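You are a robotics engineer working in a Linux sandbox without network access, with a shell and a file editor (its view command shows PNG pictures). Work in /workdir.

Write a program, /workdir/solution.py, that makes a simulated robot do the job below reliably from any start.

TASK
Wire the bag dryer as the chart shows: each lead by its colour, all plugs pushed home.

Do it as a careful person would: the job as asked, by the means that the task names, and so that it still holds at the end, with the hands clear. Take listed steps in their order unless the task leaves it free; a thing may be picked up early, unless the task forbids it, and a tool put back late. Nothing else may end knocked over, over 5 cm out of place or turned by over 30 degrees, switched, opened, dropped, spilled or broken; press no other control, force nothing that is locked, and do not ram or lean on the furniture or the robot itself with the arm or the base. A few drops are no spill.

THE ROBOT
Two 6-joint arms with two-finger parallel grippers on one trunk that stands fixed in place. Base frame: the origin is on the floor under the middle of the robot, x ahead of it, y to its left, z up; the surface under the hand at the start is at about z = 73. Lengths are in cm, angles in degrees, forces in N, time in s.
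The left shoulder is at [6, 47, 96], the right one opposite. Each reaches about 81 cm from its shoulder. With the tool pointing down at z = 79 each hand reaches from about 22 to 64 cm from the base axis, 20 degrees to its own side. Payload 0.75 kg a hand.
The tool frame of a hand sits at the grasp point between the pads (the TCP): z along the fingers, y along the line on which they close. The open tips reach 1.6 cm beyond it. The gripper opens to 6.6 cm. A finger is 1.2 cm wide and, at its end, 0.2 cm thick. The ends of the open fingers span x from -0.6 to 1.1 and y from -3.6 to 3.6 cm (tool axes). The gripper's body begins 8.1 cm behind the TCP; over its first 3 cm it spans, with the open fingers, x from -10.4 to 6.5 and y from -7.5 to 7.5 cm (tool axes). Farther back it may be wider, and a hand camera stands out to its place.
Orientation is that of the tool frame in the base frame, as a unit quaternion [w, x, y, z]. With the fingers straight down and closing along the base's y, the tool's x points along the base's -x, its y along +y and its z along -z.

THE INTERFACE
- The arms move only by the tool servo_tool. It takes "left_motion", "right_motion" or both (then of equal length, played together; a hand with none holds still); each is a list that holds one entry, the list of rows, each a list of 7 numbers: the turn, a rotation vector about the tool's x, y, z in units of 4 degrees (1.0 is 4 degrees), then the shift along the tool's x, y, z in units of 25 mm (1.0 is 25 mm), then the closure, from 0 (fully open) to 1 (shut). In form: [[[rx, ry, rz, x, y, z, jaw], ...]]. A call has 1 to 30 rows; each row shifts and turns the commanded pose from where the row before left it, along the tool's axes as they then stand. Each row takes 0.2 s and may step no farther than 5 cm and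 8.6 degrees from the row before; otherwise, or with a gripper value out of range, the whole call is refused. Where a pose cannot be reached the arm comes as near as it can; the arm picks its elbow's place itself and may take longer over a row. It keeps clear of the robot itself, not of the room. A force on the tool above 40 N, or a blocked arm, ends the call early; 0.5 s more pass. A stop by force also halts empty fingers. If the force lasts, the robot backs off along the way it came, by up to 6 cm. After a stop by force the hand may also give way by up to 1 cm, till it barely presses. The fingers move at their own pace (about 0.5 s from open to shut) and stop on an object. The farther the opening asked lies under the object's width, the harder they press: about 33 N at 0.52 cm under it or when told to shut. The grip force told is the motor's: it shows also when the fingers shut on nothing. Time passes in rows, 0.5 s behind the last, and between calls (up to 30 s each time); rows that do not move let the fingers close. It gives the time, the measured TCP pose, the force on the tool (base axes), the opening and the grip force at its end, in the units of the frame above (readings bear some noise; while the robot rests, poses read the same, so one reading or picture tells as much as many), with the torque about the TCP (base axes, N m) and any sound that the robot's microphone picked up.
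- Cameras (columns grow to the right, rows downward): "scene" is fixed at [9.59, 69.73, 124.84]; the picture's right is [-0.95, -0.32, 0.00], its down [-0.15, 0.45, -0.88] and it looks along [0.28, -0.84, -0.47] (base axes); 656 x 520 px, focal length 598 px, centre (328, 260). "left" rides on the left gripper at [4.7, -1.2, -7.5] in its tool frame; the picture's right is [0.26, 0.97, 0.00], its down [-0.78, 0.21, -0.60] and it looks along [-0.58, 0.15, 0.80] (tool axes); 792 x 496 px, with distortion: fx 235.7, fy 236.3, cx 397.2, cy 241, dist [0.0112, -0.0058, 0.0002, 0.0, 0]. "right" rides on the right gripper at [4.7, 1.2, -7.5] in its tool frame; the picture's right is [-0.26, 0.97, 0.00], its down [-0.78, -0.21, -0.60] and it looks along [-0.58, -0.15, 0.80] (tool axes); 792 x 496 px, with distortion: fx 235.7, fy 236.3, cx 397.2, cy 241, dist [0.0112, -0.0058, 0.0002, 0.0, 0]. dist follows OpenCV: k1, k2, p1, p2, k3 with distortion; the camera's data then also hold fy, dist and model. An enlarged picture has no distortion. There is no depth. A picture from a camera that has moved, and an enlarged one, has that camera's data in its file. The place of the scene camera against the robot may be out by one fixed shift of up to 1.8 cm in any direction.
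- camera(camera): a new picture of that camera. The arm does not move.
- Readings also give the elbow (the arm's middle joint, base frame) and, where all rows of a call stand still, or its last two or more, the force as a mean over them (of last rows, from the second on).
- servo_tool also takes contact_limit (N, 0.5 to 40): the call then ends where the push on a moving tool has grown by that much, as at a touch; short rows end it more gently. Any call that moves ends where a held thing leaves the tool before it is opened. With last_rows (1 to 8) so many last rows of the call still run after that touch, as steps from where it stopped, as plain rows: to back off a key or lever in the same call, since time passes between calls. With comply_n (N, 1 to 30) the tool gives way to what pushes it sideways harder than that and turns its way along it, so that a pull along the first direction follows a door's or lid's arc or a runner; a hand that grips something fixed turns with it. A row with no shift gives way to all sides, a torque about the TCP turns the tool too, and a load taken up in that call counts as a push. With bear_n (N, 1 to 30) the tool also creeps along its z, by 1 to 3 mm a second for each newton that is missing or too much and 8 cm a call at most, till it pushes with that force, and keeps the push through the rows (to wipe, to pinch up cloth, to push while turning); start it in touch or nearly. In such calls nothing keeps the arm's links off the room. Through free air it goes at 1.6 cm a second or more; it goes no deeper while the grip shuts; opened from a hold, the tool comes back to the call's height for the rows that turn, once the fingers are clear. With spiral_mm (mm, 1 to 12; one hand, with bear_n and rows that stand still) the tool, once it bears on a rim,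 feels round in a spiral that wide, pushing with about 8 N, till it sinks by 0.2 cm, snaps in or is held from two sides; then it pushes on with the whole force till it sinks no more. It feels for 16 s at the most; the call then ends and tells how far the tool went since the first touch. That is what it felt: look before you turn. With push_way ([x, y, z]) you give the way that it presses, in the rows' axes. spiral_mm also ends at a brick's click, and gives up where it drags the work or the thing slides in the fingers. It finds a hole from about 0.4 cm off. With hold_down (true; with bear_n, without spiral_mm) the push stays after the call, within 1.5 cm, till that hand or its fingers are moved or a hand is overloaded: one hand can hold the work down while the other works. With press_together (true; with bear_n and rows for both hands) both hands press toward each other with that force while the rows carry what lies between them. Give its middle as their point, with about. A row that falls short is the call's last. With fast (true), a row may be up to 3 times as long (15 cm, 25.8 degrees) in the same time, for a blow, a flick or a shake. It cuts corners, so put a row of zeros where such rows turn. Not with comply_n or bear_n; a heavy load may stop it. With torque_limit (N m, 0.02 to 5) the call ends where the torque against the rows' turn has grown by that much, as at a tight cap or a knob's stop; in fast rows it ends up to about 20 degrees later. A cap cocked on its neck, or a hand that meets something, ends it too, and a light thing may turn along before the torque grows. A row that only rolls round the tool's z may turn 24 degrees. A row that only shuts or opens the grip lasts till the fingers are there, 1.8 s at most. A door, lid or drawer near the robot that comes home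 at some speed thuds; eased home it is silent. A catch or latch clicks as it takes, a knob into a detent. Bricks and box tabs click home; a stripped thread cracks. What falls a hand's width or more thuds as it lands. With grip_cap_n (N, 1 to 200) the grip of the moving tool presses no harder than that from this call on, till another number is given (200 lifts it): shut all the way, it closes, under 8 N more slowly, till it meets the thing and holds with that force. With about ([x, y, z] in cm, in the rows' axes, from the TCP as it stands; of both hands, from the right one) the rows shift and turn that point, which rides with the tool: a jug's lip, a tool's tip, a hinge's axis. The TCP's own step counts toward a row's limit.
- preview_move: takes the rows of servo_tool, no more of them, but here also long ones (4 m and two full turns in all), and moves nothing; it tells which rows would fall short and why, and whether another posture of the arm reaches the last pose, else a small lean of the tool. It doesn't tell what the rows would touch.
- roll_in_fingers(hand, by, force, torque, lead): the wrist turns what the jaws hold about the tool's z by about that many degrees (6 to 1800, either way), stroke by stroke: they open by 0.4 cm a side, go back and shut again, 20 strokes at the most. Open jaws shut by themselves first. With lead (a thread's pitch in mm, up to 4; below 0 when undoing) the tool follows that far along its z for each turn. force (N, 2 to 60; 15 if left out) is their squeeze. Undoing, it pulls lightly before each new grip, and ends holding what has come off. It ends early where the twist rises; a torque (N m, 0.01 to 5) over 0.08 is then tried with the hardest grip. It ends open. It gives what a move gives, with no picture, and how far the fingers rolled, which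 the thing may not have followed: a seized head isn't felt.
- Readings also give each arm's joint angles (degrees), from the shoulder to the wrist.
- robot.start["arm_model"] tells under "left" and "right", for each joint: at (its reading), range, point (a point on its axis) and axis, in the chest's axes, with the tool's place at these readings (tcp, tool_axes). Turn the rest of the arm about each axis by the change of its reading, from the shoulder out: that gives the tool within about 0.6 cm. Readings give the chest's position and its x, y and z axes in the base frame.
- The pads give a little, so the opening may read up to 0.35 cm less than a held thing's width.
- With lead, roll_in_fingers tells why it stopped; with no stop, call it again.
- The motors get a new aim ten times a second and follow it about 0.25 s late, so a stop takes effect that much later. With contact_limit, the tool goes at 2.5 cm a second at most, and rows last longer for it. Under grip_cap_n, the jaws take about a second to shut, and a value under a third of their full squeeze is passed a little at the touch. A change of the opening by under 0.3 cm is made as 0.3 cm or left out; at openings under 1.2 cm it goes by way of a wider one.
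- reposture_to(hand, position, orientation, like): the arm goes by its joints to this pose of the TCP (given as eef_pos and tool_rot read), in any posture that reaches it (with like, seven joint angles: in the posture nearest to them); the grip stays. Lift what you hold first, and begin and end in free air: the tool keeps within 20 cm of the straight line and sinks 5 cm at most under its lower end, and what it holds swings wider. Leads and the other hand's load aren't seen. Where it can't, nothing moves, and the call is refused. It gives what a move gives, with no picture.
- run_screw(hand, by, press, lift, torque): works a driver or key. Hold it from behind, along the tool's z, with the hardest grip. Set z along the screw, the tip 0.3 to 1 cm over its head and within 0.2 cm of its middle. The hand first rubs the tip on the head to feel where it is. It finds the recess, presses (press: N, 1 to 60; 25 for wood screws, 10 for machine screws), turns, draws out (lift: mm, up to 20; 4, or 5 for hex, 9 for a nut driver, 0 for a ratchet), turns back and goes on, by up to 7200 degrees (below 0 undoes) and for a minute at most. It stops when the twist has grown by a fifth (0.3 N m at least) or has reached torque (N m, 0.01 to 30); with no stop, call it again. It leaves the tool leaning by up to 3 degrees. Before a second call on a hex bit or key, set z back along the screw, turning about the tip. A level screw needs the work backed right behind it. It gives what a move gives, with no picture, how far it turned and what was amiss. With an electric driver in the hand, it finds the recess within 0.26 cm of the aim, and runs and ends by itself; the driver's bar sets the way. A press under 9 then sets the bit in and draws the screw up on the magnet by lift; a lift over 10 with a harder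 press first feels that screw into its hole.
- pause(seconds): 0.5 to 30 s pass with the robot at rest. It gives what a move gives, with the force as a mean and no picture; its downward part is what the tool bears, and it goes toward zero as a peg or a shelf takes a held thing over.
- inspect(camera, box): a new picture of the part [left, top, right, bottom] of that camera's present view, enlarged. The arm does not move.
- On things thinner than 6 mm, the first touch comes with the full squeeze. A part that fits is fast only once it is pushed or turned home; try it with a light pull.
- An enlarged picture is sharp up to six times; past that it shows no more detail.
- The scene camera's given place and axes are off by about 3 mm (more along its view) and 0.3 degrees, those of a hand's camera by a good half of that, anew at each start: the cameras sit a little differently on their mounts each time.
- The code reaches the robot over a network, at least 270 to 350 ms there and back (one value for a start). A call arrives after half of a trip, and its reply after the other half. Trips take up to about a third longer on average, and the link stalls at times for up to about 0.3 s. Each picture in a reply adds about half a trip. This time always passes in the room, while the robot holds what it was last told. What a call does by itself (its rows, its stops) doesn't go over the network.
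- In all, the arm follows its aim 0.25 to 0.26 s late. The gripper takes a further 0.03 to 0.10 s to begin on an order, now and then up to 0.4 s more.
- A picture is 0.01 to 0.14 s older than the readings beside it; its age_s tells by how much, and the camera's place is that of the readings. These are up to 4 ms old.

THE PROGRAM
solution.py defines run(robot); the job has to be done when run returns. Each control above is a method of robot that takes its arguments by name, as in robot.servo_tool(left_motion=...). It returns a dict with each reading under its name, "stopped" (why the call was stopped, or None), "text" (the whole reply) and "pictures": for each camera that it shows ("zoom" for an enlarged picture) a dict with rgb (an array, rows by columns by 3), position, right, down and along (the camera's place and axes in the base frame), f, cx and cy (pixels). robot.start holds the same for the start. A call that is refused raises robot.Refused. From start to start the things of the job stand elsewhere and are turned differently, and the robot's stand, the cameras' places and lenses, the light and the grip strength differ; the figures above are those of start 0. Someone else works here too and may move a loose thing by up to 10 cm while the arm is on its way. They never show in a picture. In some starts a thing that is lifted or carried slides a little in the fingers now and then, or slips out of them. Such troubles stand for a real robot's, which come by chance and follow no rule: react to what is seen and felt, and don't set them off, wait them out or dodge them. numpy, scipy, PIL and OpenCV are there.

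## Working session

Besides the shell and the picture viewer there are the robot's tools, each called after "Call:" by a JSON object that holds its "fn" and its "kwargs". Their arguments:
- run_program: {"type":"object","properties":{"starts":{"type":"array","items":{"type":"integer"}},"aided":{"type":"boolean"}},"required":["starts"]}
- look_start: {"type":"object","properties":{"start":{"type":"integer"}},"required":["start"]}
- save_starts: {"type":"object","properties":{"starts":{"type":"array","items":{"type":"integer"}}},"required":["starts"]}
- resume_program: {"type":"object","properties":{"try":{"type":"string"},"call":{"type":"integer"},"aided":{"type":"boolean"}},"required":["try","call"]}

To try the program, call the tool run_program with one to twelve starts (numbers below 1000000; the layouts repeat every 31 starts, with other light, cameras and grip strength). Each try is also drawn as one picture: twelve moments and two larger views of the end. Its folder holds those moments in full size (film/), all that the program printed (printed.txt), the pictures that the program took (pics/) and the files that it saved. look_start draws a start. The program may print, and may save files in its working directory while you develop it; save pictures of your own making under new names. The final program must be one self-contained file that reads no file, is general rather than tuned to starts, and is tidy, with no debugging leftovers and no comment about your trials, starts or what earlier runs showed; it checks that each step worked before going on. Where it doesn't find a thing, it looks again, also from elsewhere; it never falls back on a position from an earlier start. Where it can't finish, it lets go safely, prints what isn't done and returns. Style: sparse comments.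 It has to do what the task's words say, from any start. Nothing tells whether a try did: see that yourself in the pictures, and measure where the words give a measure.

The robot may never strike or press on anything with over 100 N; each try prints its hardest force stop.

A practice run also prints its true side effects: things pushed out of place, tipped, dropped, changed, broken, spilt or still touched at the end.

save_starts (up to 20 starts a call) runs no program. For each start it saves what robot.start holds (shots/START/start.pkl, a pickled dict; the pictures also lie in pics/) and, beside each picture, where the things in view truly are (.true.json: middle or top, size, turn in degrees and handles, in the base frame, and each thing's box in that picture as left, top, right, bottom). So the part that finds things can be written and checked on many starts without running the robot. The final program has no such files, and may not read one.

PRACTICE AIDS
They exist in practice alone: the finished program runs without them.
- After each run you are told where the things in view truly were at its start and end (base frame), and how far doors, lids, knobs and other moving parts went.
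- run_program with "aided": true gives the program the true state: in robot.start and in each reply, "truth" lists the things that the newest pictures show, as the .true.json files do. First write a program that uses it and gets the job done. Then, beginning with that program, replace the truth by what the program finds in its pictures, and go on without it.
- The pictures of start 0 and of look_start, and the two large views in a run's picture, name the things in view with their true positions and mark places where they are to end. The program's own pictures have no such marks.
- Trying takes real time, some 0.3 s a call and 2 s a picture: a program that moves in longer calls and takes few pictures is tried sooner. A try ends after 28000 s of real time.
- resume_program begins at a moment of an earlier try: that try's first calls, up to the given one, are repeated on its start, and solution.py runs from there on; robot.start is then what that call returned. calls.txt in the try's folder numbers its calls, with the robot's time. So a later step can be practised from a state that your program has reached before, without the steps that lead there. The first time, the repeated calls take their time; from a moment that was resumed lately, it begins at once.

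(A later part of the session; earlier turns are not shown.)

```bash
cd /workdir/dev; cat p5_job.py
```

```text
# ---------------------------------------------------------------- the job

WIDE_OPENING, NARROW_OPENING, SAFE_Z, CARRY_Z, TRIES = 2.9, 2.3, 12.0, 7.0, 5
TIPS = (0, 0, 1.6)
# the gripper's outer points in the tool frame, from the fingertips back
GRIPPER = np.array([(x, y * side, z) for side in (-1, 1) for x, y, z in (
    (-0.6, 1.8, 1.6), (1.1, 1.8, 1.6), (-2.2, 4.5, -3), (2, 4.5, -3), (-4, 7.5, -8.1), (6.5, 7.5, -8.1),
    (-7, 3, -8.1), (-10.4, 3, -8.1))])
# places to look from, as x, y, z, yaw and pitch of the left hand; the right hand mirrors them
PANEL_VIEWS = ((-13, 18, 19, 0, 40), (-13, 22, 12, -8, 45), (-13, 12, 10, 8, 45), (-13, 8, 18, 0, 30),
               (-13, 28, 15, 0, 40), (-13, 15, 22, -10, 30), (-9, 12, 22, 8, 25), (-17, 14, 18, 0, 20))
BENCH_VIEWS = ((-19, 15, 17, 0, 20), (-21, 27, 17, 0, 20), (-14, 5, 15, 0, 20), (-12, 20, 13, 25, 20),
               (-22, 8, 24, 0, 10), (-10, 12, 14, -20, 15), (-14, 34, 20, 10, 10))


def note(*words):
    pass


class Trouble(Exception):
    """A step did not work; the hand is to let go, and the plug to be looked for anew."""


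def grasp_pose(pitch):
    """The tool's pose in the plug's frame, with the fingertips just clear of the bench."""
    return tool_pose(-1.5, 0, 1.1 * np.sin(np.radians(pitch)) - 0.46, 0, pitch) @ shift(z=-TIPS[2])


def level(plug):
    return shift(*plug[:3, 3]) @ turned(angles(plug)[0])


def body_line(plug):
    return carry(plug, [(x, 0, 0) for x in (0, -1.5, -3)])


def raised(pose, x, z):
    """The pose moved back to x and up to z, where it is not there yet."""
    return shift(min(0, x - pose[0, 3]), 0, max(0, z - pose[2, 3])) @ pose


def intrusion(tool):
    """How deep the gripper would reach into the units."""
    x, y, z = carry(tool, GRIPPER).T
    fan = np.where(abs(y - UNITS['blower'][0]) < 6, np.minimum(x - 0.3, 17 - z), 0)
    return max(0, np.minimum(x + 0.3, 11.5 - z).max(), fan.max())


def socket_y(socket):
    return socket_pose(socket)[1, 3]


class Job:
    def __init__(self, robot):
        self.robot, self.calibration = robot, Calibration()
        self.hands = [Hand(robot, side, self.calibration) for side in ('left', 'right')]
        self.hand, self.parked, self.origin = self.hands[0], set(), None
        self.leads = {colour: np.zeros(MAP_SHAPE, bool) for colour in TINT}
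        # per socket: its lead's colour, the socket at the lead's other end, and the loose plug meant for it
        self.colour, self.partner, self.plugs = {}, {}, {}
        self.filled, self.clicked, self.home = set(), set(), set()
        self.moves, self.failures = Counter(), Counter()

    # moving the empty hands

    def travel(self, hand, goal, bend=None, opening=None):
        """Takes the empty hand to the goal, over the leads and clear of the units; tells whether it got there."""
        bend = bend or min((1, -1), key=lambda way: hand.arm.strain(hand.solve(goal, way)) - 0.2 * way)
        end, over = hand.solve(goal, bend), hand.solve(raised(goal, -7, SAFE_Z), bend)
        if hand.arm.strain(end) == np.inf:
            return False
        over = end if over is None else over
        if hand.pose()[2, 3] < SAFE_Z - 2:
            hand.drive(hand.nearby(hand.pose() @ shift(z=-2)), hand.nearby(raised(hand.pose(), -7, SAFE_Z)))
        hand.opening, hand.trim = opening or hand.opening, np.eye(4)
        self.parked.discard(hand)
        for refold in (hand.joints[4] * over[4] < 0 or abs(hand.joints - over)[3] > 2, True):
            if refold:
                self.refold(hand, over)
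            hand.drive(over, end, rest=1)
            note('travel', hand.side, refold, np.array(distance(hand.pose(), goal)), np.degrees(hand.joints).round())
            if (np.array(distance(hand.pose(), goal)) < (2, 6)).all():
                return True
        return False

    def refold(self, hand, joints):
        """Changes to this kind of posture, high above the bench."""
        up = hand.solve(raised(hand.pose(), -12, 25))
        if up is not None:
            hand.drive(up)
        high = hand.solve(raised(hand.pose(joints), -12, 25), np.sign(joints[4]))
        hand.reposture(joints if hand.arm.strain(high) == np.inf else high)

    def park(self, hand):
        if hand not in self.parked:
            self.travel(hand, inv(self.calibration.bench()) @ tool_pose(30, 34 * hand.sign, 98), 1)
            self.parked.add(hand)

    def use(self, hand):
        self.hand = hand
        self.park(self.hands[hand.side == 'left'])

    def viewpoint(self, hand, x, y, z, yaw, pitch):
        """Goes to look from there, but not across the robot's middle."""
        self.use(hand)
        y = hand.sign * max(y, -hand.sign * self.calibration.values[1])
        return self.travel(hand, tool_pose(x, y, z, yaw * hand.sign, pitch), opening=FULL_OPENING)

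    # looking

    def calibrate(self, hand, names):
        """Finds the panels and the arm's errors from several views; gives this hand's half of the chart."""
        wiring = {}
        for view in PANEL_VIEWS:
            if (hand.fixes < 3 or not wiring) and self.viewpoint(hand, *view):
                picture = hand.look()
                if hand.fix(picture) and not wiring:
                    middle = carry(CHART, (0, 8 * hand.sign, 18))
                    wiring = (read_chart(picture, hand.camera(), names)
                              or read_chart(hand.zoom(middle, 2), hand.camera(), names))
                note(hand.side, 'fixes', hand.fixes, wiring, self.calibration.values[:4])
        return wiring

    def survey(self, hand, view=BENCH_VIEWS[0]):
        if self.viewpoint(hand, *view):
            picture = hand.look()
            hand.fix(picture)
            self.notice(Overview(picture, hand.camera()))

    def loose_plugs(self, view, colour):
        plugged = [view.behind(body_line(socket_pose(socket))[1]) for socket in self.filled
                   if self.colour[socket] == colour]
        return [plug for plug in view.plugs(colour) if all(norm(body_line(plug)[1] - spot) > 2.5 for spot in plugged)]

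    def notice(self, view):
        """Notes where the leads lie, and each loose plug under the socket that it is to go to."""
        for colour in TINT:
            self.leads[colour] = np.where(view.valid, view.masks[colour], self.leads[colour])
            sockets = sorted((s for s in self.colour if self.colour[s] == colour and s not in self.filled), key=socket_y)
            if not sockets:
                continue
            seen = self.loose_plugs(view, colour)
            known = [self.plugs.pop(socket) for socket in sockets if socket in self.plugs]
            known = [plug for plug in known if all(distance(plug, other)[0] > 4 for other in seen)]
            known.sort(key=lambda plug: bool(map_at(view.valid, body_line(plug)).all()))
            plugs = sorted((seen + known)[:len(sockets)], key=lambda plug: plug[1, 3])
            if len(plugs) == 1:
                sockets.sort(key=lambda socket: abs(socket_y(socket) - plugs[0][1, 3]))
            self.plugs.update(zip(sockets, plugs))
            if seen:
                note('seen', colour, len(seen), *[(s, p[:3, 3], round(angles(p)[0])) for s, p in zip(sockets, plugs)])

    def search(self):
        """Looks from one place after another till every loose plug is known."""
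        first = sum(self.failures.values()) % 3
        for view, hand in product(BENCH_VIEWS[first:] + BENCH_VIEWS[:first], self.hands):
            missing = [s for s in self.colour if s not in self.filled and s not in self.plugs and self.failures[s] < TRIES]
            if any((socket_y(s) + socket_y(self.partner[s])) * hand.sign > 0 for s in missing):
                self.survey(hand, view)

    def measure(self, hand, colour, plug, slack, reach):
        """The plug's pose from a close look, how well that is borne out, and the wide picture."""
        wide = hand.look()
        seen, _ = fit_plug(wide, colour, inv(hand.camera()) @ plug, slack, reach)
        close = hand.zoom(carry(hand.camera() @ seen, (-1.7, 0, 0)), 4)
        seen, share = fit_plug(close, colour, seen, np.minimum(slack, (3, 3, 3, 0.4, 0.3, 0.4)), 0.15)
        fixed = hand.fix(wide)
        plug = hand.camera() @ seen
        note('measure', fixed, plug[:3, 3], angles(plug), share)
        return plug, share, wide

    def gap(self, hand, socket):
        """How far the plug stands out of its socket; None if it is not seen there."""
        for guess in (-0.1, -0.6):
            plug, share, _ = self.measure(hand, self.colour[socket], shift(guess) @ socket_pose(socket),
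                                          (10, 0.7, 0.7, 0.6, 0.1, 0.07), 0.5)
            if share > 0.5:
                return -plug[0, 3]
        return None

    def judge(self, socket, gap):
        """Notes whether the socket's plug is home."""
        note('RESULT', socket, socket in self.clicked, gap)
        if gap is not None and gap < (0.3 if socket in self.clicked else 0.17):
            self.home.add(socket)
        else:
            self.home.discard(socket)

    def review(self):
        """Looks at every plug once more from above; tells whether those taken to be home still are."""
        before = set(self.home)
        for socket in sorted(before, key=socket_y, reverse=self.hand.side == 'left'):
            _, hand, bend, grasp, _ = self.plan(socket_pose(socket), [socket_pose(socket)], True)
            self.use(hand)
            self.travel(hand, shift(-3, 0, 5) @ socket_pose(socket) @ grasp, bend, WIDE_OPENING)
            self.judge(socket, self.gap(hand, socket))
        return self.home == before

    # choosing

    def lane_gap(self, socket, plug):
        """How far the plug is from where the lead will hang once it is in this socket."""
        way = np.sign(socket_y(self.partner[socket]) - socket_y(socket))
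        lane = np.array([(x, socket_y(socket) + way * max(0, -x - 8) ** 2 / 25, LYING_Z) for x in range(-2, -18, -1)])
        return norm(lane[:, None] - body_line(plug), axis=2).min()

    def blockers(self, socket):
        """The sockets whose plugs would come to lie under this socket's lead."""
        return [other for other, plug in self.plugs.items() if self.colour[other] != self.colour[socket]
                and self.lane_gap(socket, plug) < 2.6 and self.moves[other] < 2 and self.failures[other] < 3]

    def free_places(self, socket):
        """Places near the plug where it could lie clear of the other leads, as (cost, pose), the best first."""
        plug, colour, partner = level(self.plugs[socket]), self.colour[socket], self.partner[socket]
        room, places = room_for(colour, self.leads), []
        far_end = carry(self.plugs.get(partner, socket_pose(partner)), (-4, 0, 0))
        span = 1.35 * abs(socket_y(socket) - socket_y(partner))
        for x, y in product(np.arange(-15, -3.9), plug[1, 3] + np.arange(-9, 9.1, 0.75)):
            place = shift(x, y, LYING_Z)
            gaps = [map_at(room, body_line(place)).min() + 0.3]
            gaps += [self.lane_gap(other, place) for other in self.colour if self.colour[other] != colour]
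            gaps += [norm(body_line(lying)[:, None] - body_line(place), axis=2).min() - 0.5
                     for other, lying in self.plugs.items() if other != socket]
            crossing = map_at(room, np.linspace(body_line(plug)[2], body_line(place)[2], 20)).min() < 0.3
            reach = norm(carry(place, (-4, 0, 0)) - far_end)
            cost = 0.08 * distance(place, plug)[0] + 0.02 * distance(place, socket_pose(socket))[0] - min(*gaps, 3.6)
            places.append((cost + 0.4 * crossing + 0.3 * max(0, reach - span, 8 - reach), place))
        places.sort(key=lambda place: place[0])
        note('free', socket, places[0][0], places[0][1][:3, 3])
        return places

    def plan(self, plug, goals, into_socket, favoured=25):
        """The easiest way to take the plug to one of the goals, as (cost, hand, wrist bend, grasp, goal)."""
        pitches, flips = ((25, 30, 35), (0,)) if into_socket else ((10, 18, 25, 35), (0, 180))
        options = [(np.inf, self.hand, 1, grasp_pose(25), goals[0])]
        for hand, bend, pitch, flip in product(self.hands, (1, -1), pitches, flips):
            grasp = shift(-1.5) @ turned(flip) @ shift(1.5) @ grasp_pose(pitch)
            start = [hand.solve(shift(z=z) @ level(plug) @ grasp, bend) for z in (0, 4)]
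            cost = max(map(hand.arm.strain, start)) + 8 * intrusion(level(plug) @ grasp)
            cost += abs(pitch - favoured) / 100 - 0.1 * bend + flip / 90
            for goal in goals if cost < np.inf else ():
                end = [hand.solve(shift(x) @ goal @ grasp, bend) for x in ((0.5, -3) if into_socket else (0,))]
                strain = max(map(hand.arm.strain, end)) + 8 * intrusion(goal @ grasp)
                if strain < np.inf and abs(end[0] - start[0]).max() < 2.4:
                    lever = carry(inv(self.calibration.bench() @ goal), hand.arm.points[0])[1]
                    options.append((cost + strain + abs(lever) / 40 + abs(angles(goal)).sum() / 30, hand, bend, grasp, goal))
        best = min(options, key=lambda option: option[0])
        note('plan', best[0], best[1].side, best[2], angles(best[3] @ FINGERS_DOWN), angles(best[4]))
        return best

    # handling a plug

    def hover(self, hand, socket, bend, grasp):
        """Stands over the plug and measures it; also tells how near another lead comes to it."""
        colour = self.colour[socket]
        self.use(hand)
        for _ in range(3):
            due = self.plugs.pop(socket)
            if not self.travel(hand, shift(z=3.5) @ level(due) @ grasp, bend, WIDE_OPENING):
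                raise Trouble('the hand does not get to the plug')
            plug, share, wide = self.measure(hand, colour, due, (6, 6, 12, 1, 1, 0.5), 0.8)
            view = Overview(wide, hand.camera())
            if share > 0.55:
                self.plugs[socket] = plug
                if (np.array(distance(level(plug), level(due))) < (1.2, 15)).all():
                    room = map_at(room_for(colour, view.masks), body_line(plug)).min()
                    note('room', room)
                    return plug, room
            else:
                near = [plug for plug in self.loose_plugs(view, colour) if distance(plug, due)[0] < 6]
                if not near:
                    break
                self.plugs[socket] = near[0]
        raise Trouble('the plug is not where it was')

    def grasp(self, hand, plug, grasp, room):
        """Takes hold of the plug, above any cord that lies close beside it; gives its pose in the tool's frame."""
        hand.opening = WIDE_OPENING if room > 2.2 else NARROW_OPENING
        goal = shift(z=0.35 if room < 1.5 and plug[2, 3] < LYING_Z + 0.2 else 0) @ level(plug) @ grasp
        hand.settle(shift(z=1.4) @ goal, TIPS, (0.3, 0.2, 0.4), 3)
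        hand.settle(goal, TIPS, (0.2, 0.25, 0.1), 4)
        miss = (carry(hand.pose(), TIPS) - carry(goal, TIPS)) @ level(plug)[:3, :3]
        note('down', miss, hand.force())
        if (abs(miss) > (0.5, 0.6, 0.35)).any():
            raise Trouble('the fingers do not get down beside the plug')
        self.origin = hand.pose()
        held = inv(self.origin) @ level(plug)
        width = hand.grip(0)
        if not 0.9 < width < 1.45:
            raise Trouble(f'the fingers shut to {width:.1f} cm')
        return shift(y=-carry(held, (-1.5, 0, 0))[1]) @ held

    def convey(self, hand, held, *places):
        """Carries the held plug through these poses."""
        postures = [hand.solve(place @ inv(held)) for place in places]
        if any(joints is None for joints in postures):
            raise Trouble('the way is out of reach')
        stopped = hand.drive(*postures, pace=1.2, rest=1)
        if stopped or not hand.holds():
            raise Trouble(stopped or 'the plug has slipped out')

    def lift(self, hand, held, toward, height):
        """The first two poses on the plug's way up from the bench."""
        plug = hand.pose() @ held
        back = min(0, -3.2 - plug[0, 3])
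        way = (toward[:3, 3] - plug[:3, 3]) / 4
        return shift(back / 2, 0, 1.3) @ plug, raised(shift(way[0], way[1]) @ plug, -3.2, height)

    def let_go(self, hand):
        hand.grip(max(2.5, hand.reading('grip_width') + 0.8))
        hand.drive(hand.nearby(shift(z=1.5) @ hand.pose() @ shift(z=-2.5)), pace=1, rest=1)

    def put_back(self, hand):
        """After trouble: takes a plug that is still held back to where it lay, and lets go."""
        if hand.holds() and distance(hand.pose(), self.origin)[0] > 1.5:
            way = (raised(hand.pose(), -6, 0), raised(hand.pose(), -6, CARRY_Z + 1), raised(self.origin, 0, CARRY_Z + 1),
                   shift(z=0.2) @ self.origin)
            postures = [joints for joints in map(hand.solve, way) if joints is not None]
            hand.drive(*postures or [hand.joints], pace=1.2, rest=1)
        if hand.pose()[2, 3] < SAFE_Z - 2:
            self.let_go(hand)

    def move_aside(self, socket):
        """Lays the plug down where it is clear of the other leads and points at the units."""
        self.moves[socket] += 1
        heading = angles(self.plugs[socket])[0]
        for _, place in self.free_places(socket)[:60:5]:
            goals = [place @ turned(heading * share) for share in ((0, 0.3, 0.55) if abs(heading) > 60 else (0,))]
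            cost, hand, bend, grasp, place = self.plan(self.plugs[socket], goals, False, 15)
            if cost < 10:
                break
        else:
            raise Trouble('the plug cannot be reached')
        plug, room = self.hover(hand, socket, bend, grasp)
        held = self.grasp(hand, plug, grasp, room if self.failures[socket] % 2 == 0 else min(room, 1))
        self.convey(hand, held, *self.lift(hand, held, place, 2.5), shift(z=2) @ place, shift(z=0.7) @ place)
        hand.settle(shift(z=0.08) @ place @ inv(held), carry(held, (-1.5, 0, 0)), (0.6, 0.6, 0.15), 3)
        self.let_go(hand)
        self.plugs[socket] = place
        self.survey(hand)

    def in_fingers(self, hand, colour, held):
        """The held plug's pose in the tool's frame, as the camera sees it."""
        best = 0, held
        for slide, tip in ((0, 0), (-0.4, 0), (0.4, 0), (0, 12), (0, -12)):
            guess = hand.pose() @ held @ shift(slide - 1.5) @ turned(0, tip) @ shift(1.5)
            plug, share, _ = self.measure(hand, colour, guess, (2, 6, 2, 0.5, 0.2, 0.3), 0.6)
            best = max(best, (share, inv(hand.pose()) @ plug), key=lambda fit: fit[0])
            if share > 0.42:
                break
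        if best[0] < 0.28 or not hand.holds():
            raise Trouble('the plug is not seen in the fingers')
        return best[1]

    def enter(self, hand, goal, tip):
        """Brings the pin's tip to the socket's mouth and pushes lightly; tells whether it goes in."""
        def miss():
            return carry(hand.pose(), tip) - carry(goal, tip)

        for depth in (-0.85, -0.45, -0.3, -0.15):
            hand.nudge(shift(depth) @ goal, tip)
            note('approach', miss())
            if depth > -0.5 and norm(miss()[1:]) < 0.07:
                break
        hand.nudge(shift(0.12) @ goal, tip)
        note('touch', miss())
        for force in (3, 6, 9, 12):
            if norm(miss()[1:]) > 0.25:
                break
            hand.press(goal, tip, force)
            note('feel', force, miss(), hand.force())
            if miss()[0] > 0.42 and norm(miss()[1:]) < 0.25:
                return True
        return False

    def push_home(self, hand, socket, tip):
        """Pushes harder and harder till the plug clicks, then once more to seat it."""
        goal, clicks, pin = hand.pose(), hand.clicks, PIN[self.colour[socket]]
        for force in (10, 13, 16, 18, 20, 22, 24, 26, 28, 30):
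            heard = hand.clicks > clicks
            hand.press(goal, tip, force)
            depth = carry(hand.pose(), tip)[0]
            note('push', force, carry(hand.pose(), tip) - (0, *carry(goal, tip)[1:]), distance(goal, hand.pose())[1], hand.force())
            if heard or depth > pin + 0.5 or norm(hand.force()) > 34 or hand.clicks > clicks and depth > pin:
                break
        hand.press(hand.pose(), tip, 0)
        if hand.clicks > clicks:
            self.clicked.add(socket)

    def insert(self, hand, socket, held, home):
        colour, pin = self.colour[socket], PIN[self.colour[socket]]
        for aside in ((0, 0), (0, 0), (0, 0.12), (0, -0.12), (0.12, 0), (-0.12, 0)):
            held = self.in_fingers(hand, colour, held)
            goal, tip = shift(-pin, *aside) @ home @ inv(held), carry(held, (pin, 0, 0))
            if intrusion(home @ inv(held)) > 0.15 or distance(goal, hand.pose())[1] > 20:
                raise Trouble('the plug sits badly in the fingers')
            if self.enter(hand, goal, tip):
                self.push_home(hand, socket, tip)
                if socket in self.clicked:
                    return
                held = self.in_fingers(hand, colour, held)
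                if (hand.pose() @ held)[0, 3] > 0.3 - pin:
                    return
            else:
                hand.press(goal, tip, 0)
            hand.drive(hand.nearby(shift(-1.6) @ goal, tip), hand.nearby(shift(-1.3) @ goal, tip), pace=0.7, rest=1)
        raise Trouble('the pin does not find the socket')

    def connect(self, socket):
        homes = [socket_pose(socket) @ turned(roll=roll) for roll in (0, -10, 10, -20, 20)]
        cost, hand, bend, grasp, home = self.plan(self.plugs[socket], homes, True, 25 + 10 * (self.failures[socket] % 2))
        if cost > 8 and self.moves[socket] < 3 or cost == np.inf:
            return self.move_aside(socket)
        plug, room = self.hover(hand, socket, bend, grasp)
        if (room < 1.5 or self.failures[socket] > self.moves[socket] + 1) and self.moves[socket] < 3:
            return self.move_aside(socket)
        held = self.grasp(hand, plug, grasp, room)
        del self.plugs[socket]
        ready = shift(-PIN[self.colour[socket]] - 1.3) @ home
        self.convey(hand, held, *self.lift(hand, held, ready, CARRY_Z), shift(-1.2, 0, CARRY_Z - SOCKET_Z) @ ready,
                    shift(-1.2, 0, 0.2) @ ready, ready)
        self.insert(hand, socket, held, home)
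        self.filled.add(socket)
        self.let_go(hand)
        self.judge(socket, self.gap(hand, socket))
        if socket in self.home and len(self.filled) < len(self.colour):
            self.survey(hand)

    def reseat(self, socket):
        """Looks at a plug that was left in its socket, and pushes it home if it is not."""
        _, hand, bend, grasp, home = self.plan(socket_pose(socket), [socket_pose(socket)], True)
        self.use(hand)
        for away in (shift(-2, 0, 3), shift(-3, 1.5 * hand.sign, 5), shift(-1, -hand.sign, 2.5)):
            gap = self.gap(hand, socket) if self.travel(hand, away @ home @ grasp, bend, NARROW_OPENING) else None
            if gap is not None:
                break
        else:
            self.filled.discard(socket)
            self.clicked.discard(socket)
            raise Trouble('the plug is not in its socket')
        self.judge(socket, gap)
        if socket not in self.home:
            held = self.grasp(hand, shift(-gap) @ home, grasp, 2)
            self.push_home(hand, socket, carry(held, (PIN[self.colour[socket]], 0, 0)))
            self.let_go(hand)
            self.judge(socket, self.gap(hand, socket))
        if socket not in self.home:
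            raise Trouble('the plug does not go home')

    # the whole

    def next_step(self):
        """What to do next, as (action, socket); None where nothing is left that can be done."""
        due = [socket for socket in self.colour if socket not in self.home and self.failures[socket] < TRIES]
        for socket in due:
            if socket in self.filled:
                return self.reseat, socket
        self.search()
        ready = [socket for socket in due if socket in self.plugs]
        clear = [socket for socket in ready if not self.blockers(socket)]
        if clear:
            return self.connect, min(clear, key=lambda s: (self.failures[s], socket_y(s) * self.hand.sign < 0, s in PORTS,
                                                           abs(socket_y(s) - socket_y(self.partner[s]))))
        if ready:
            costs = {other: self.free_places(other)[0][0] for other in {b for s in ready for b in self.blockers(s)}}
            socket = min(ready, key=lambda s: sum(costs[other] + 4 for other in self.blockers(s)))
            return self.move_aside, min(self.blockers(socket), key=costs.get)
        return None

    def work(self):
        """Does the job, and gives a list of what is not done."""
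        ports, devices = (self.calibrate(hand, names) for hand, names in zip(self.hands, (PORTS, DEVICES)))
        if not ports or not devices:
            return ['the panels or the chart could not be made out, so no lead is plugged in']
        for colour, port in ports.items():
            self.colour.update({port: colour, devices[colour]: colour})
            self.partner.update({port: devices[colour], devices[colour]: port})
        for _ in range(60):
            step = self.next_step()
            if step is None:
                if self.review():
                    break
                continue
            action, socket = step
            note('=== next', action.__name__, socket)
            try:
                action(socket)
            except (Trouble, self.robot.Refused) as trouble:
                print(f'{self.colour[socket]} plug for {socket}: {trouble}')
                self.failures[socket] += 1
                self.plugs.pop(socket, None)
                self.put_back(self.hand)
        return [f'the {colour} plug is not home in {"port " * (socket in PORTS)}{socket}'
                for socket, colour in self.colour.items() if socket not in self.home]


def run(robot):
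    job = Job(robot)
    undone = job.work()
    for hand in job.hands:
        job.park(hand)
    print('Not done: ' + '; '.join(undone) if undone else 'All plugs are home.')
```

```bash
cd /workdir/dev; cat p0_head.py p1_geo.py p4_arms.py
```

```text
"""Wires the bag dryer as its chart shows.

Lengths are in cm. The bench frame has its origin at the foot of the timer's front panel, x into the
units, y to the left and z up. The arms' readings are too coarse for the sockets, so each hand camera
finds its own place from the print on the front panels, and the plugs are measured in the same pictures.
"""
import base64
from collections import Counter
from contextlib import suppress
from functools import lru_cache
from itertools import product

import cv2
import numpy as np
from numpy.linalg import inv, norm
from scipy.spatial.transform import Rotation


# ---------------------------------------------------------------- geometry

def frame(turn=np.eye(3), place=(0, 0, 0)):
    pose = np.eye(4)
    pose[:3, :3], pose[:3, 3] = turn, place
    return pose


def shift(x=0.0, y=0.0, z=0.0):
    return frame(place=(x, y, z))


def turned(yaw=0.0, pitch=0.0, roll=0.0):
    """A turn in degrees; a positive pitch raises the x axis."""
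    return frame(Rotation.from_euler('ZYX', [yaw, -pitch, roll], degrees=True).as_matrix())


def angles(pose):
    return Rotation.from_matrix(pose[:3, :3]).as_euler('ZYX', degrees=True) * [1, -1, 1]


def twist(six):
    return frame(Rotation.from_rotvec(six[:3]).as_matrix(), six[3:])


def rotvec(turn):
    return Rotation.from_matrix(turn[:3, :3]).as_rotvec()


def carry(pose, points):
    return np.asarray(points, float) @ pose[:3, :3].T + pose[:3, 3]


class Picture:
    """A camera picture; `read` is the camera's pose by the arm's readings."""

    def __init__(self, shot):
        self.rgb = np.ascontiguousarray(shot['rgb'])
        self.grey = cv2.cvtColor(self.rgb, cv2.COLOR_RGB2GRAY).astype(np.float32)
        self.size = np.array(self.grey.shape[::-1])
        self.focal = np.array([shot['f'], shot.get('fy', shot['f'])])
        self.centre = np.array([shot['cx'], shot['cy']]) - 0.5
        self.k1, self.k2 = shot.get('dist', (0, 0))[:2]
        axes = np.column_stack([shot['right'], shot['down'], shot['along']])
        self.read = frame(Rotation.from_matrix(axes).as_matrix(), shot['position'])

    def bulge(self, flat):
        r2 = np.minimum((flat ** 2).sum(-1, keepdims=True), 5)
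        return 1 + self.k1 * r2 + self.k2 * r2 ** 2

    def pixels(self, points):
        flat = points[..., :2] / np.maximum(points[..., 2:], 1e-3)
        return flat * self.bulge(flat) * self.focal + self.centre

    def rays(self, pixels):
        flat = seen = (np.asarray(pixels, float) - self.centre) / self.focal
        for _ in range(4):
            flat = seen / self.bulge(flat)
        return np.concatenate([flat, np.ones_like(flat[..., :1])], -1)

    def shows(self, pixels):
        return ((pixels >= 0) & (pixels <= self.size - 1)).all(-1)

    def sample(self, image, pixels):
        pixels = pixels.astype(np.float32)
        return cv2.remap(image, pixels[..., 0], pixels[..., 1], cv2.INTER_LINEAR)


# ---------------------------------------------------------------- the arms

FINGERS_DOWN = frame(np.diag([-1.0, 1.0, -1.0]))
FULL_OPENING = 6.6
# per joint: how far it trails its aim through friction, and its stiffness in N cm a radian
SLACK = np.radians([0.18, 0.8, 0.25, 0.1, 0.1, 0.0])
STIFFNESS = np.degrees([112, 500, 450, 130, 300, 100])


def tool_pose(x, y, z, yaw=0.0, pitch=0.0):
    return shift(x, y, z) @ turned(yaw, pitch) @ FINGERS_DOWN


def distance(a, b):
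    """How far two poses lie apart, in cm and in degrees."""
    return norm(a[:3, 3] - b[:3, 3]), np.degrees(norm(rotvec(inv(a) @ b)))


class Arm:
    """The kinematics of one arm in the base frame; joints are in radians."""

    def __init__(self, start, side):
        model = start['arm_model'][side]
        self.used = [i for i, axis in enumerate(model['axis']) if norm(axis) > 0.5]
        chest = frame(Rotation.from_matrix(np.array(start['chest axes']).T).as_matrix(), start['chest position'])
        axes = np.array(model['axis'])[self.used] @ chest[:3, :3].T
        self.axes = axes / norm(axes, axis=1, keepdims=True)
        self.points = carry(chest, np.array(model['point'])[self.used])
        self.tool = chest @ frame(Rotation.from_matrix(np.array(model['tool_axes']).T).as_matrix(), model['tcp'])
        self.limits = np.radians(model['range'])[self.used]
        self.tool, self.axes, self.points = self.chain(-np.radians(model['at'])[self.used])

    def chain(self, joints):
        """The tool's pose, and each joint's axis and a point on it."""
        pose, axes, points = np.eye(4), [], []
        turns = Rotation.from_rotvec(self.axes * joints[:, None]).as_matrix()
        for axis, point, turn in zip(self.axes, self.points, turns):
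            axes.append(pose[:3, :3] @ axis)
            points.append(carry(pose, point))
            pose = pose @ frame(turn, point - turn @ point)
        return pose @ self.tool, np.array(axes), np.array(points)

    def pose(self, joints):
        return self.chain(joints)[0]

    def jacobian(self, joints, point=(0, 0, 0)):
        """Turn and shift of a point of the tool for each joint."""
        pose, axes, points = self.chain(joints)
        return np.vstack([axes.T, np.cross(axes, carry(pose, point) - points).T])

    def bring(self, joints, point, place):
        """The joints with the first three changed so that a point of the tool comes to this place."""
        joints = joints.copy()
        for _ in range(25):
            miss = place - carry(self.pose(joints), point)
            if norm(miss) < 0.002:
                return joints
            slope = self.jacobian(joints, point)[3:, :3]
            step = np.linalg.solve(slope.T @ slope + 0.3 * np.eye(3), slope.T @ miss)
            joints[:3] += step / max(1, abs(step).max() / 0.4)
        return None

    def solve(self, goal, bend):
        """The joints for this pose with the wrist bent this way (1 or -1), or None out of reach."""
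        wrist = carry(inv(self.tool), self.points[4])
        joints = self.bring(np.radians([40, 20, 90, 0, 0, 0]), wrist, carry(goal, wrist))
        if joints is None:
            return None
        basis = np.column_stack([self.axes[3], self.axes[4], np.cross(self.axes[3], self.axes[4])])
        rest = basis.T @ self.tool[:3, :3] @ self.pose(joints)[:3, :3].T @ goal[:3, :3] @ self.tool[:3, :3].T @ basis
        roll, pitch = np.arctan2(bend * rest[1, 0], -bend * rest[2, 0]), bend * np.arccos(np.clip(rest[0, 0], -1, 1))
        spin = np.arctan2(bend * rest[0, 1], bend * rest[0, 2]) * np.sign(self.axes[3] @ self.axes[5])
        return np.r_[joints[:3], roll, pitch, spin]

    def strain(self, joints):
        """A cost for postures near a joint's limit, a stretched elbow or a straight wrist."""
        if joints is None:
            return np.inf
        margin = np.degrees(np.minimum(joints - self.limits[:, 0], self.limits[:, 1] - joints))
        margin = np.r_[margin / (10, 10, 10, 40, 10, 25), np.degrees([joints[2] - 0.25, abs(joints[4])]) / (45, 18)]
        return np.inf if margin.min() < 0.15 else np.sum((1 / np.minimum(margin, 1) - 1) ** 2)


class Calibration:
    """Kalman filter for where the bench stands, and how far each arm is from its readings.

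    Per arm: six joint offsets, six sags under the hand's weight, and the camera's turn and shift on its mount.
    """
    ARM = {'left': slice(4, 22), 'right': slice(22, 40)}

    def __init__(self):
        arm = np.r_[[0.05] * 6, [0.015] * 6, [0.004] * 3, [0.15] * 3]
        self.values = np.r_[50.0, 0.0, 73.0, 0.0, np.zeros(36)]
        self.covariance = np.diag(np.r_[10, 20, 1, 8, arm, arm] ** 2)

    def bench(self):
        return shift(*self.values[:3]) @ turned(self.values[3])

    def update(self, predict, camera, spread):
        """Fits the values to a camera pose that was seen, unless that is far from the predicted one."""
        def miss(values):
            self.values = values
            off = inv(camera) @ predict()
            return np.r_[rotvec(off), off[:3, 3]]

        noise = np.diag(np.repeat([np.radians(np.hypot(spread[0], 0.25)), np.hypot(spread[1], 0.07)], 3) ** 2)
        values = before = self.values
        for _ in range(3):
            now = miss(values)
            slope = np.column_stack([(miss(values + 1e-5 * e) - now) / 1e-5 for e in np.eye(len(values))])
            surprise = slope @ (values - before) - now
            weight = inv(slope @ self.covariance @ slope.T + noise)
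            gain = self.covariance @ slope.T @ weight
            values = before + gain @ surprise
        taken = surprise @ weight @ surprise < 40
        self.values = values if taken else before
        if taken:
            self.covariance = self.covariance - gain @ slope @ self.covariance
        return taken


class Hand:
    """One arm with its gripper and camera. Poses are true ones, in the bench frame."""

    def __init__(self, robot, side, calibration):
        self.robot, self.side, self.calibration = robot, side, calibration
        self.sign = 1 if side == 'left' else -1
        self.arm = Arm(robot.start, side)
        self.lens = Picture(robot.start['pictures'][side])
        self.opening, self.fixes, self.clicks = FULL_OPENING, 0, 0
        self.leaning, self.waist_torque = 1, 760
        self.take(robot.start)
        self.mount = inv(self.arm.pose(self.joints)) @ self.lens.read
        self.aim, self.bias, self.trim = self.joints, np.zeros(6), np.eye(4)

    def reading(self, name):
        return self.state[f'{self.side}_{name}']

    def take(self, state):
        """Takes in a reply; the tool's pose sharpens the rounded joint angles."""
        self.state = state
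        self.clicks += 'snap' in state['text'] or 'click' in state['text']
        joints = np.radians(self.reading('joint angles'))[self.arm.used]
        pose = self.arm.pose(joints)
        turn = Rotation.from_quat(np.roll(self.reading('tool_rot'), -1)).as_matrix() @ pose[:3, :3].T
        weights = np.repeat([0.6, 0.08], 3)
        slope = np.vstack([self.arm.jacobian(joints) * weights[:, None], np.eye(6)])
        miss = np.r_[np.r_[rotvec(turn), self.reading('eef_pos') - pose[:3, 3]] * weights, np.zeros(6)]
        self.joints = joints + np.linalg.lstsq(slope, miss, rcond=None)[0]

    def offsets(self, joints):
        values = self.calibration.values[Calibration.ARM[self.side]]
        return values[:6] - values[6:12] * self.arm.jacobian(joints)[5] / 40

    def pose(self, joints=None):
        joints = self.joints if joints is None else joints
        return self.trim @ inv(self.calibration.bench()) @ self.arm.pose(joints + self.offsets(joints))

    def camera_in_tool(self):
        return self.mount @ twist(self.calibration.values[Calibration.ARM[self.side]][12:])

    def camera(self):
        return self.pose() @ self.camera_in_tool()

    def solve(self, goal, bend=None):
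        """The joint readings at which the tool has this pose, or None."""
        bend = bend or np.sign(self.joints[4] + self.offsets(self.joints)[4])
        joints = self.arm.solve(self.calibration.bench() @ inv(self.trim) @ goal, bend)
        return None if joints is None else joints - self.offsets(joints - self.offsets(joints))

    def nearby(self, goal, point=(0, 0, 0), hold=np.ones(6)):
        """Joints close to the present ones that bring a point of the tool exactly, and its turn nearly, to the goal."""
        joints, weights = self.joints, np.repeat([12.0, 10.0], 3)
        turn = self.calibration.bench()[:3, :3]
        for _ in range(4):
            pose = self.pose(joints)
            miss = np.r_[turn @ rotvec(goal @ inv(pose)), turn @ (carry(goal, point) - carry(pose, point))]
            slope = self.arm.jacobian(joints + self.offsets(joints), point) * weights[:, None]
            joints = joints + np.linalg.solve(slope.T @ slope + np.diag(hold),
                                              slope.T @ (miss * weights) + hold * (self.joints - joints))
        return joints

    def force(self):
        """The force on the tool, roughly."""
        return self.calibration.bench()[:3, :3].T @ self.reading('force')

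    def send(self, aims, rest=0, pace=3.0, **options):
        """Moves the joints' aim through these postures, the tool's on straight lines; tells why it was stopped."""
        closure = min(1.0, max(0.0, 1 - self.opening / FULL_OPENING))
        poses = [self.arm.pose(self.aim)]
        for aim in aims:
            start, end = poses[-1], self.arm.pose(aim)
            far, turn = distance(start, end)
            count = int(np.ceil(max(far / pace, turn / 5, abs(aim - self.aim).max() / 0.12, 1)))
            for share in np.arange(1, count + 1) / count:
                joints = self.aim + (aim - self.aim) * share
                straight = self.arm.bring(joints, (0, 0, 0), start[:3, 3] + (end[:3, 3] - start[:3, 3]) * share)
                poses.append(self.arm.pose(joints if straight is None else straight))
            self.aim = aim
        rows = []
        for start, end in zip(poses, poses[1:] + poses[-1:] * rest):
            parts = int(np.ceil(max(np.array(distance(start, end)) / (4.5, 8)) + 1e-9))
            step, turn = (inv(start) @ end)[:3, 3] / parts, rotvec(inv(start) @ end) / parts
            rows += [[*np.degrees(turn) / 4, *step @ Rotation.from_rotvec(turn * i).as_matrix() / 2.5, closure]
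                     for i in range(parts)]
        for first in range(0, len(rows), 30):
            motion = [[[float(value) for value in row] for row in rows[first:first + 30]]]
            self.take(self.robot.servo_tool(**{f'{self.side}_motion': motion}, **options))
            if self.state['stopped']:
                self.aim = self.joints + self.bias
                break
        return self.state['stopped']

    def lead(self, start, goal):
        """The aim that takes the joints from start to goal in spite of their friction."""
        return goal + self.bias + SLACK * np.clip((goal - start) / np.radians(0.12), -1, 1)

    def drive(self, *postures, **options):
        """Moves through postures in free air, and learns from the last how the joints trail their aim."""
        starts = (self.joints, *postures)
        stopped = self.send([self.lead(start, goal) for start, goal in zip(starts, postures)], **options)
        if abs(postures[-1][1] - starts[-2][1]) > np.radians(0.1):
            self.leaning = np.sign(postures[-1][1] - starts[-2][1])
        if distance(self.arm.pose(self.aim), self.arm.pose(self.joints))[0] > 3.5:
            self.aim = self.joints + self.bias
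        elif not stopped:
            self.bias = np.clip(self.bias + np.clip(0.6 * (postures[-1] - self.joints), -0.006, 0.006), -0.04, 0.04)
        return stopped

    def nudge(self, goal, point):
        """A small exact move. The shoulder sticks at small steps, above all backward, so the rest does those."""
        joints = self.nearby(goal, point)
        if -0.4 < np.degrees(joints[1] - self.joints[1]) * self.leaning < 0.12:
            joints = self.nearby(goal, point, np.array([1, 1e7, 1, 1, 1, 1]))
        return self.drive(joints)

    def settle(self, goal, point, within, tries):
        """Small moves till a point of the tool is this close to where the goal has it."""
        for _ in range(tries):
            miss = carry(goal, point) - carry(self.pose(), point)
            if (abs(miss) < within).all() and distance(goal, self.pose())[1] < 3 or self.nudge(goal, point):
                break

    def press(self, goal, point, force):
        """Pushes a point of the tool along the bench's x with this force, while it keeps the goal's y, z and turn."""
        here = shift(carry(self.pose(), point)[0] - carry(goal, point)[0]) @ goal
        joints, deeper = self.nearby(here, point), self.nearby(shift(0.25 if force else 0) @ here, point)
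        slope = self.arm.jacobian(self.joints + self.offsets(self.joints), point)
        levers = slope[3:].T @ self.calibration.bench()[:3, :3]
        # The soft waist may be wound up only so far; beyond that the socket has to bear a push from the side.
        waist = levers[0, 0] * force
        aside = (np.clip(waist, -self.waist_torque, self.waist_torque) - waist) / levers[0, 1]
        load = levers @ (force, aside, 0) / STIFFNESS
        if self.send([self.lead(self.joints, deeper) - deeper + joints + load], rest=2, pace=0.7):
            self.waist_torque *= 0.94

    def reposture(self, joints):
        pose = self.arm.pose(joints)
        like = np.zeros(7)
        like[self.arm.used] = np.degrees(joints)
        with suppress(self.robot.Refused):
            self.take(self.robot.reposture_to(
                hand=self.side, position=pose[:3, 3].tolist(), like=like.tolist(),
                orientation=np.roll(Rotation.from_matrix(pose[:3, :3]).as_quat(), 1).tolist()))
            self.aim = joints

    def grip(self, opening):
        self.opening = opening
        self.send([], rest=4)
        return self.reading('grip_width')

    def holds(self):
        return self.opening == 0 and self.reading('grip_width') > 0.9

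    def look(self):
        return Picture(self.robot.camera(camera=self.side)['pictures'][self.side])

    def zoom(self, point, times):
        """An enlarged picture around a point of the bench frame."""
        half = self.lens.size / times / 2
        middle = np.clip(self.lens.pixels(carry(inv(self.camera()), point)), half, self.lens.size - half)
        box = [int(value) for value in (*(middle - half), *(middle + half))]
        return Picture(self.robot.inspect(camera=self.side, box=box)['pictures']['zoom'])

    def fix(self, *pictures):
        """Takes the hand's bearings from the panels in these pictures; tells whether that worked."""
        found = locate(pictures, self.camera()) if self.fixes else search_panels(pictures, self.camera())
        if not found or len(found[1]) < 8:
            return False
        trim, self.trim = self.trim, np.eye(4)
        if not self.calibration.update(self.camera, found[0], found[2]):
            self.trim = trim
            return False
        self.trim = found[0] @ inv(self.camera())
        self.fixes += 1
        return True
```

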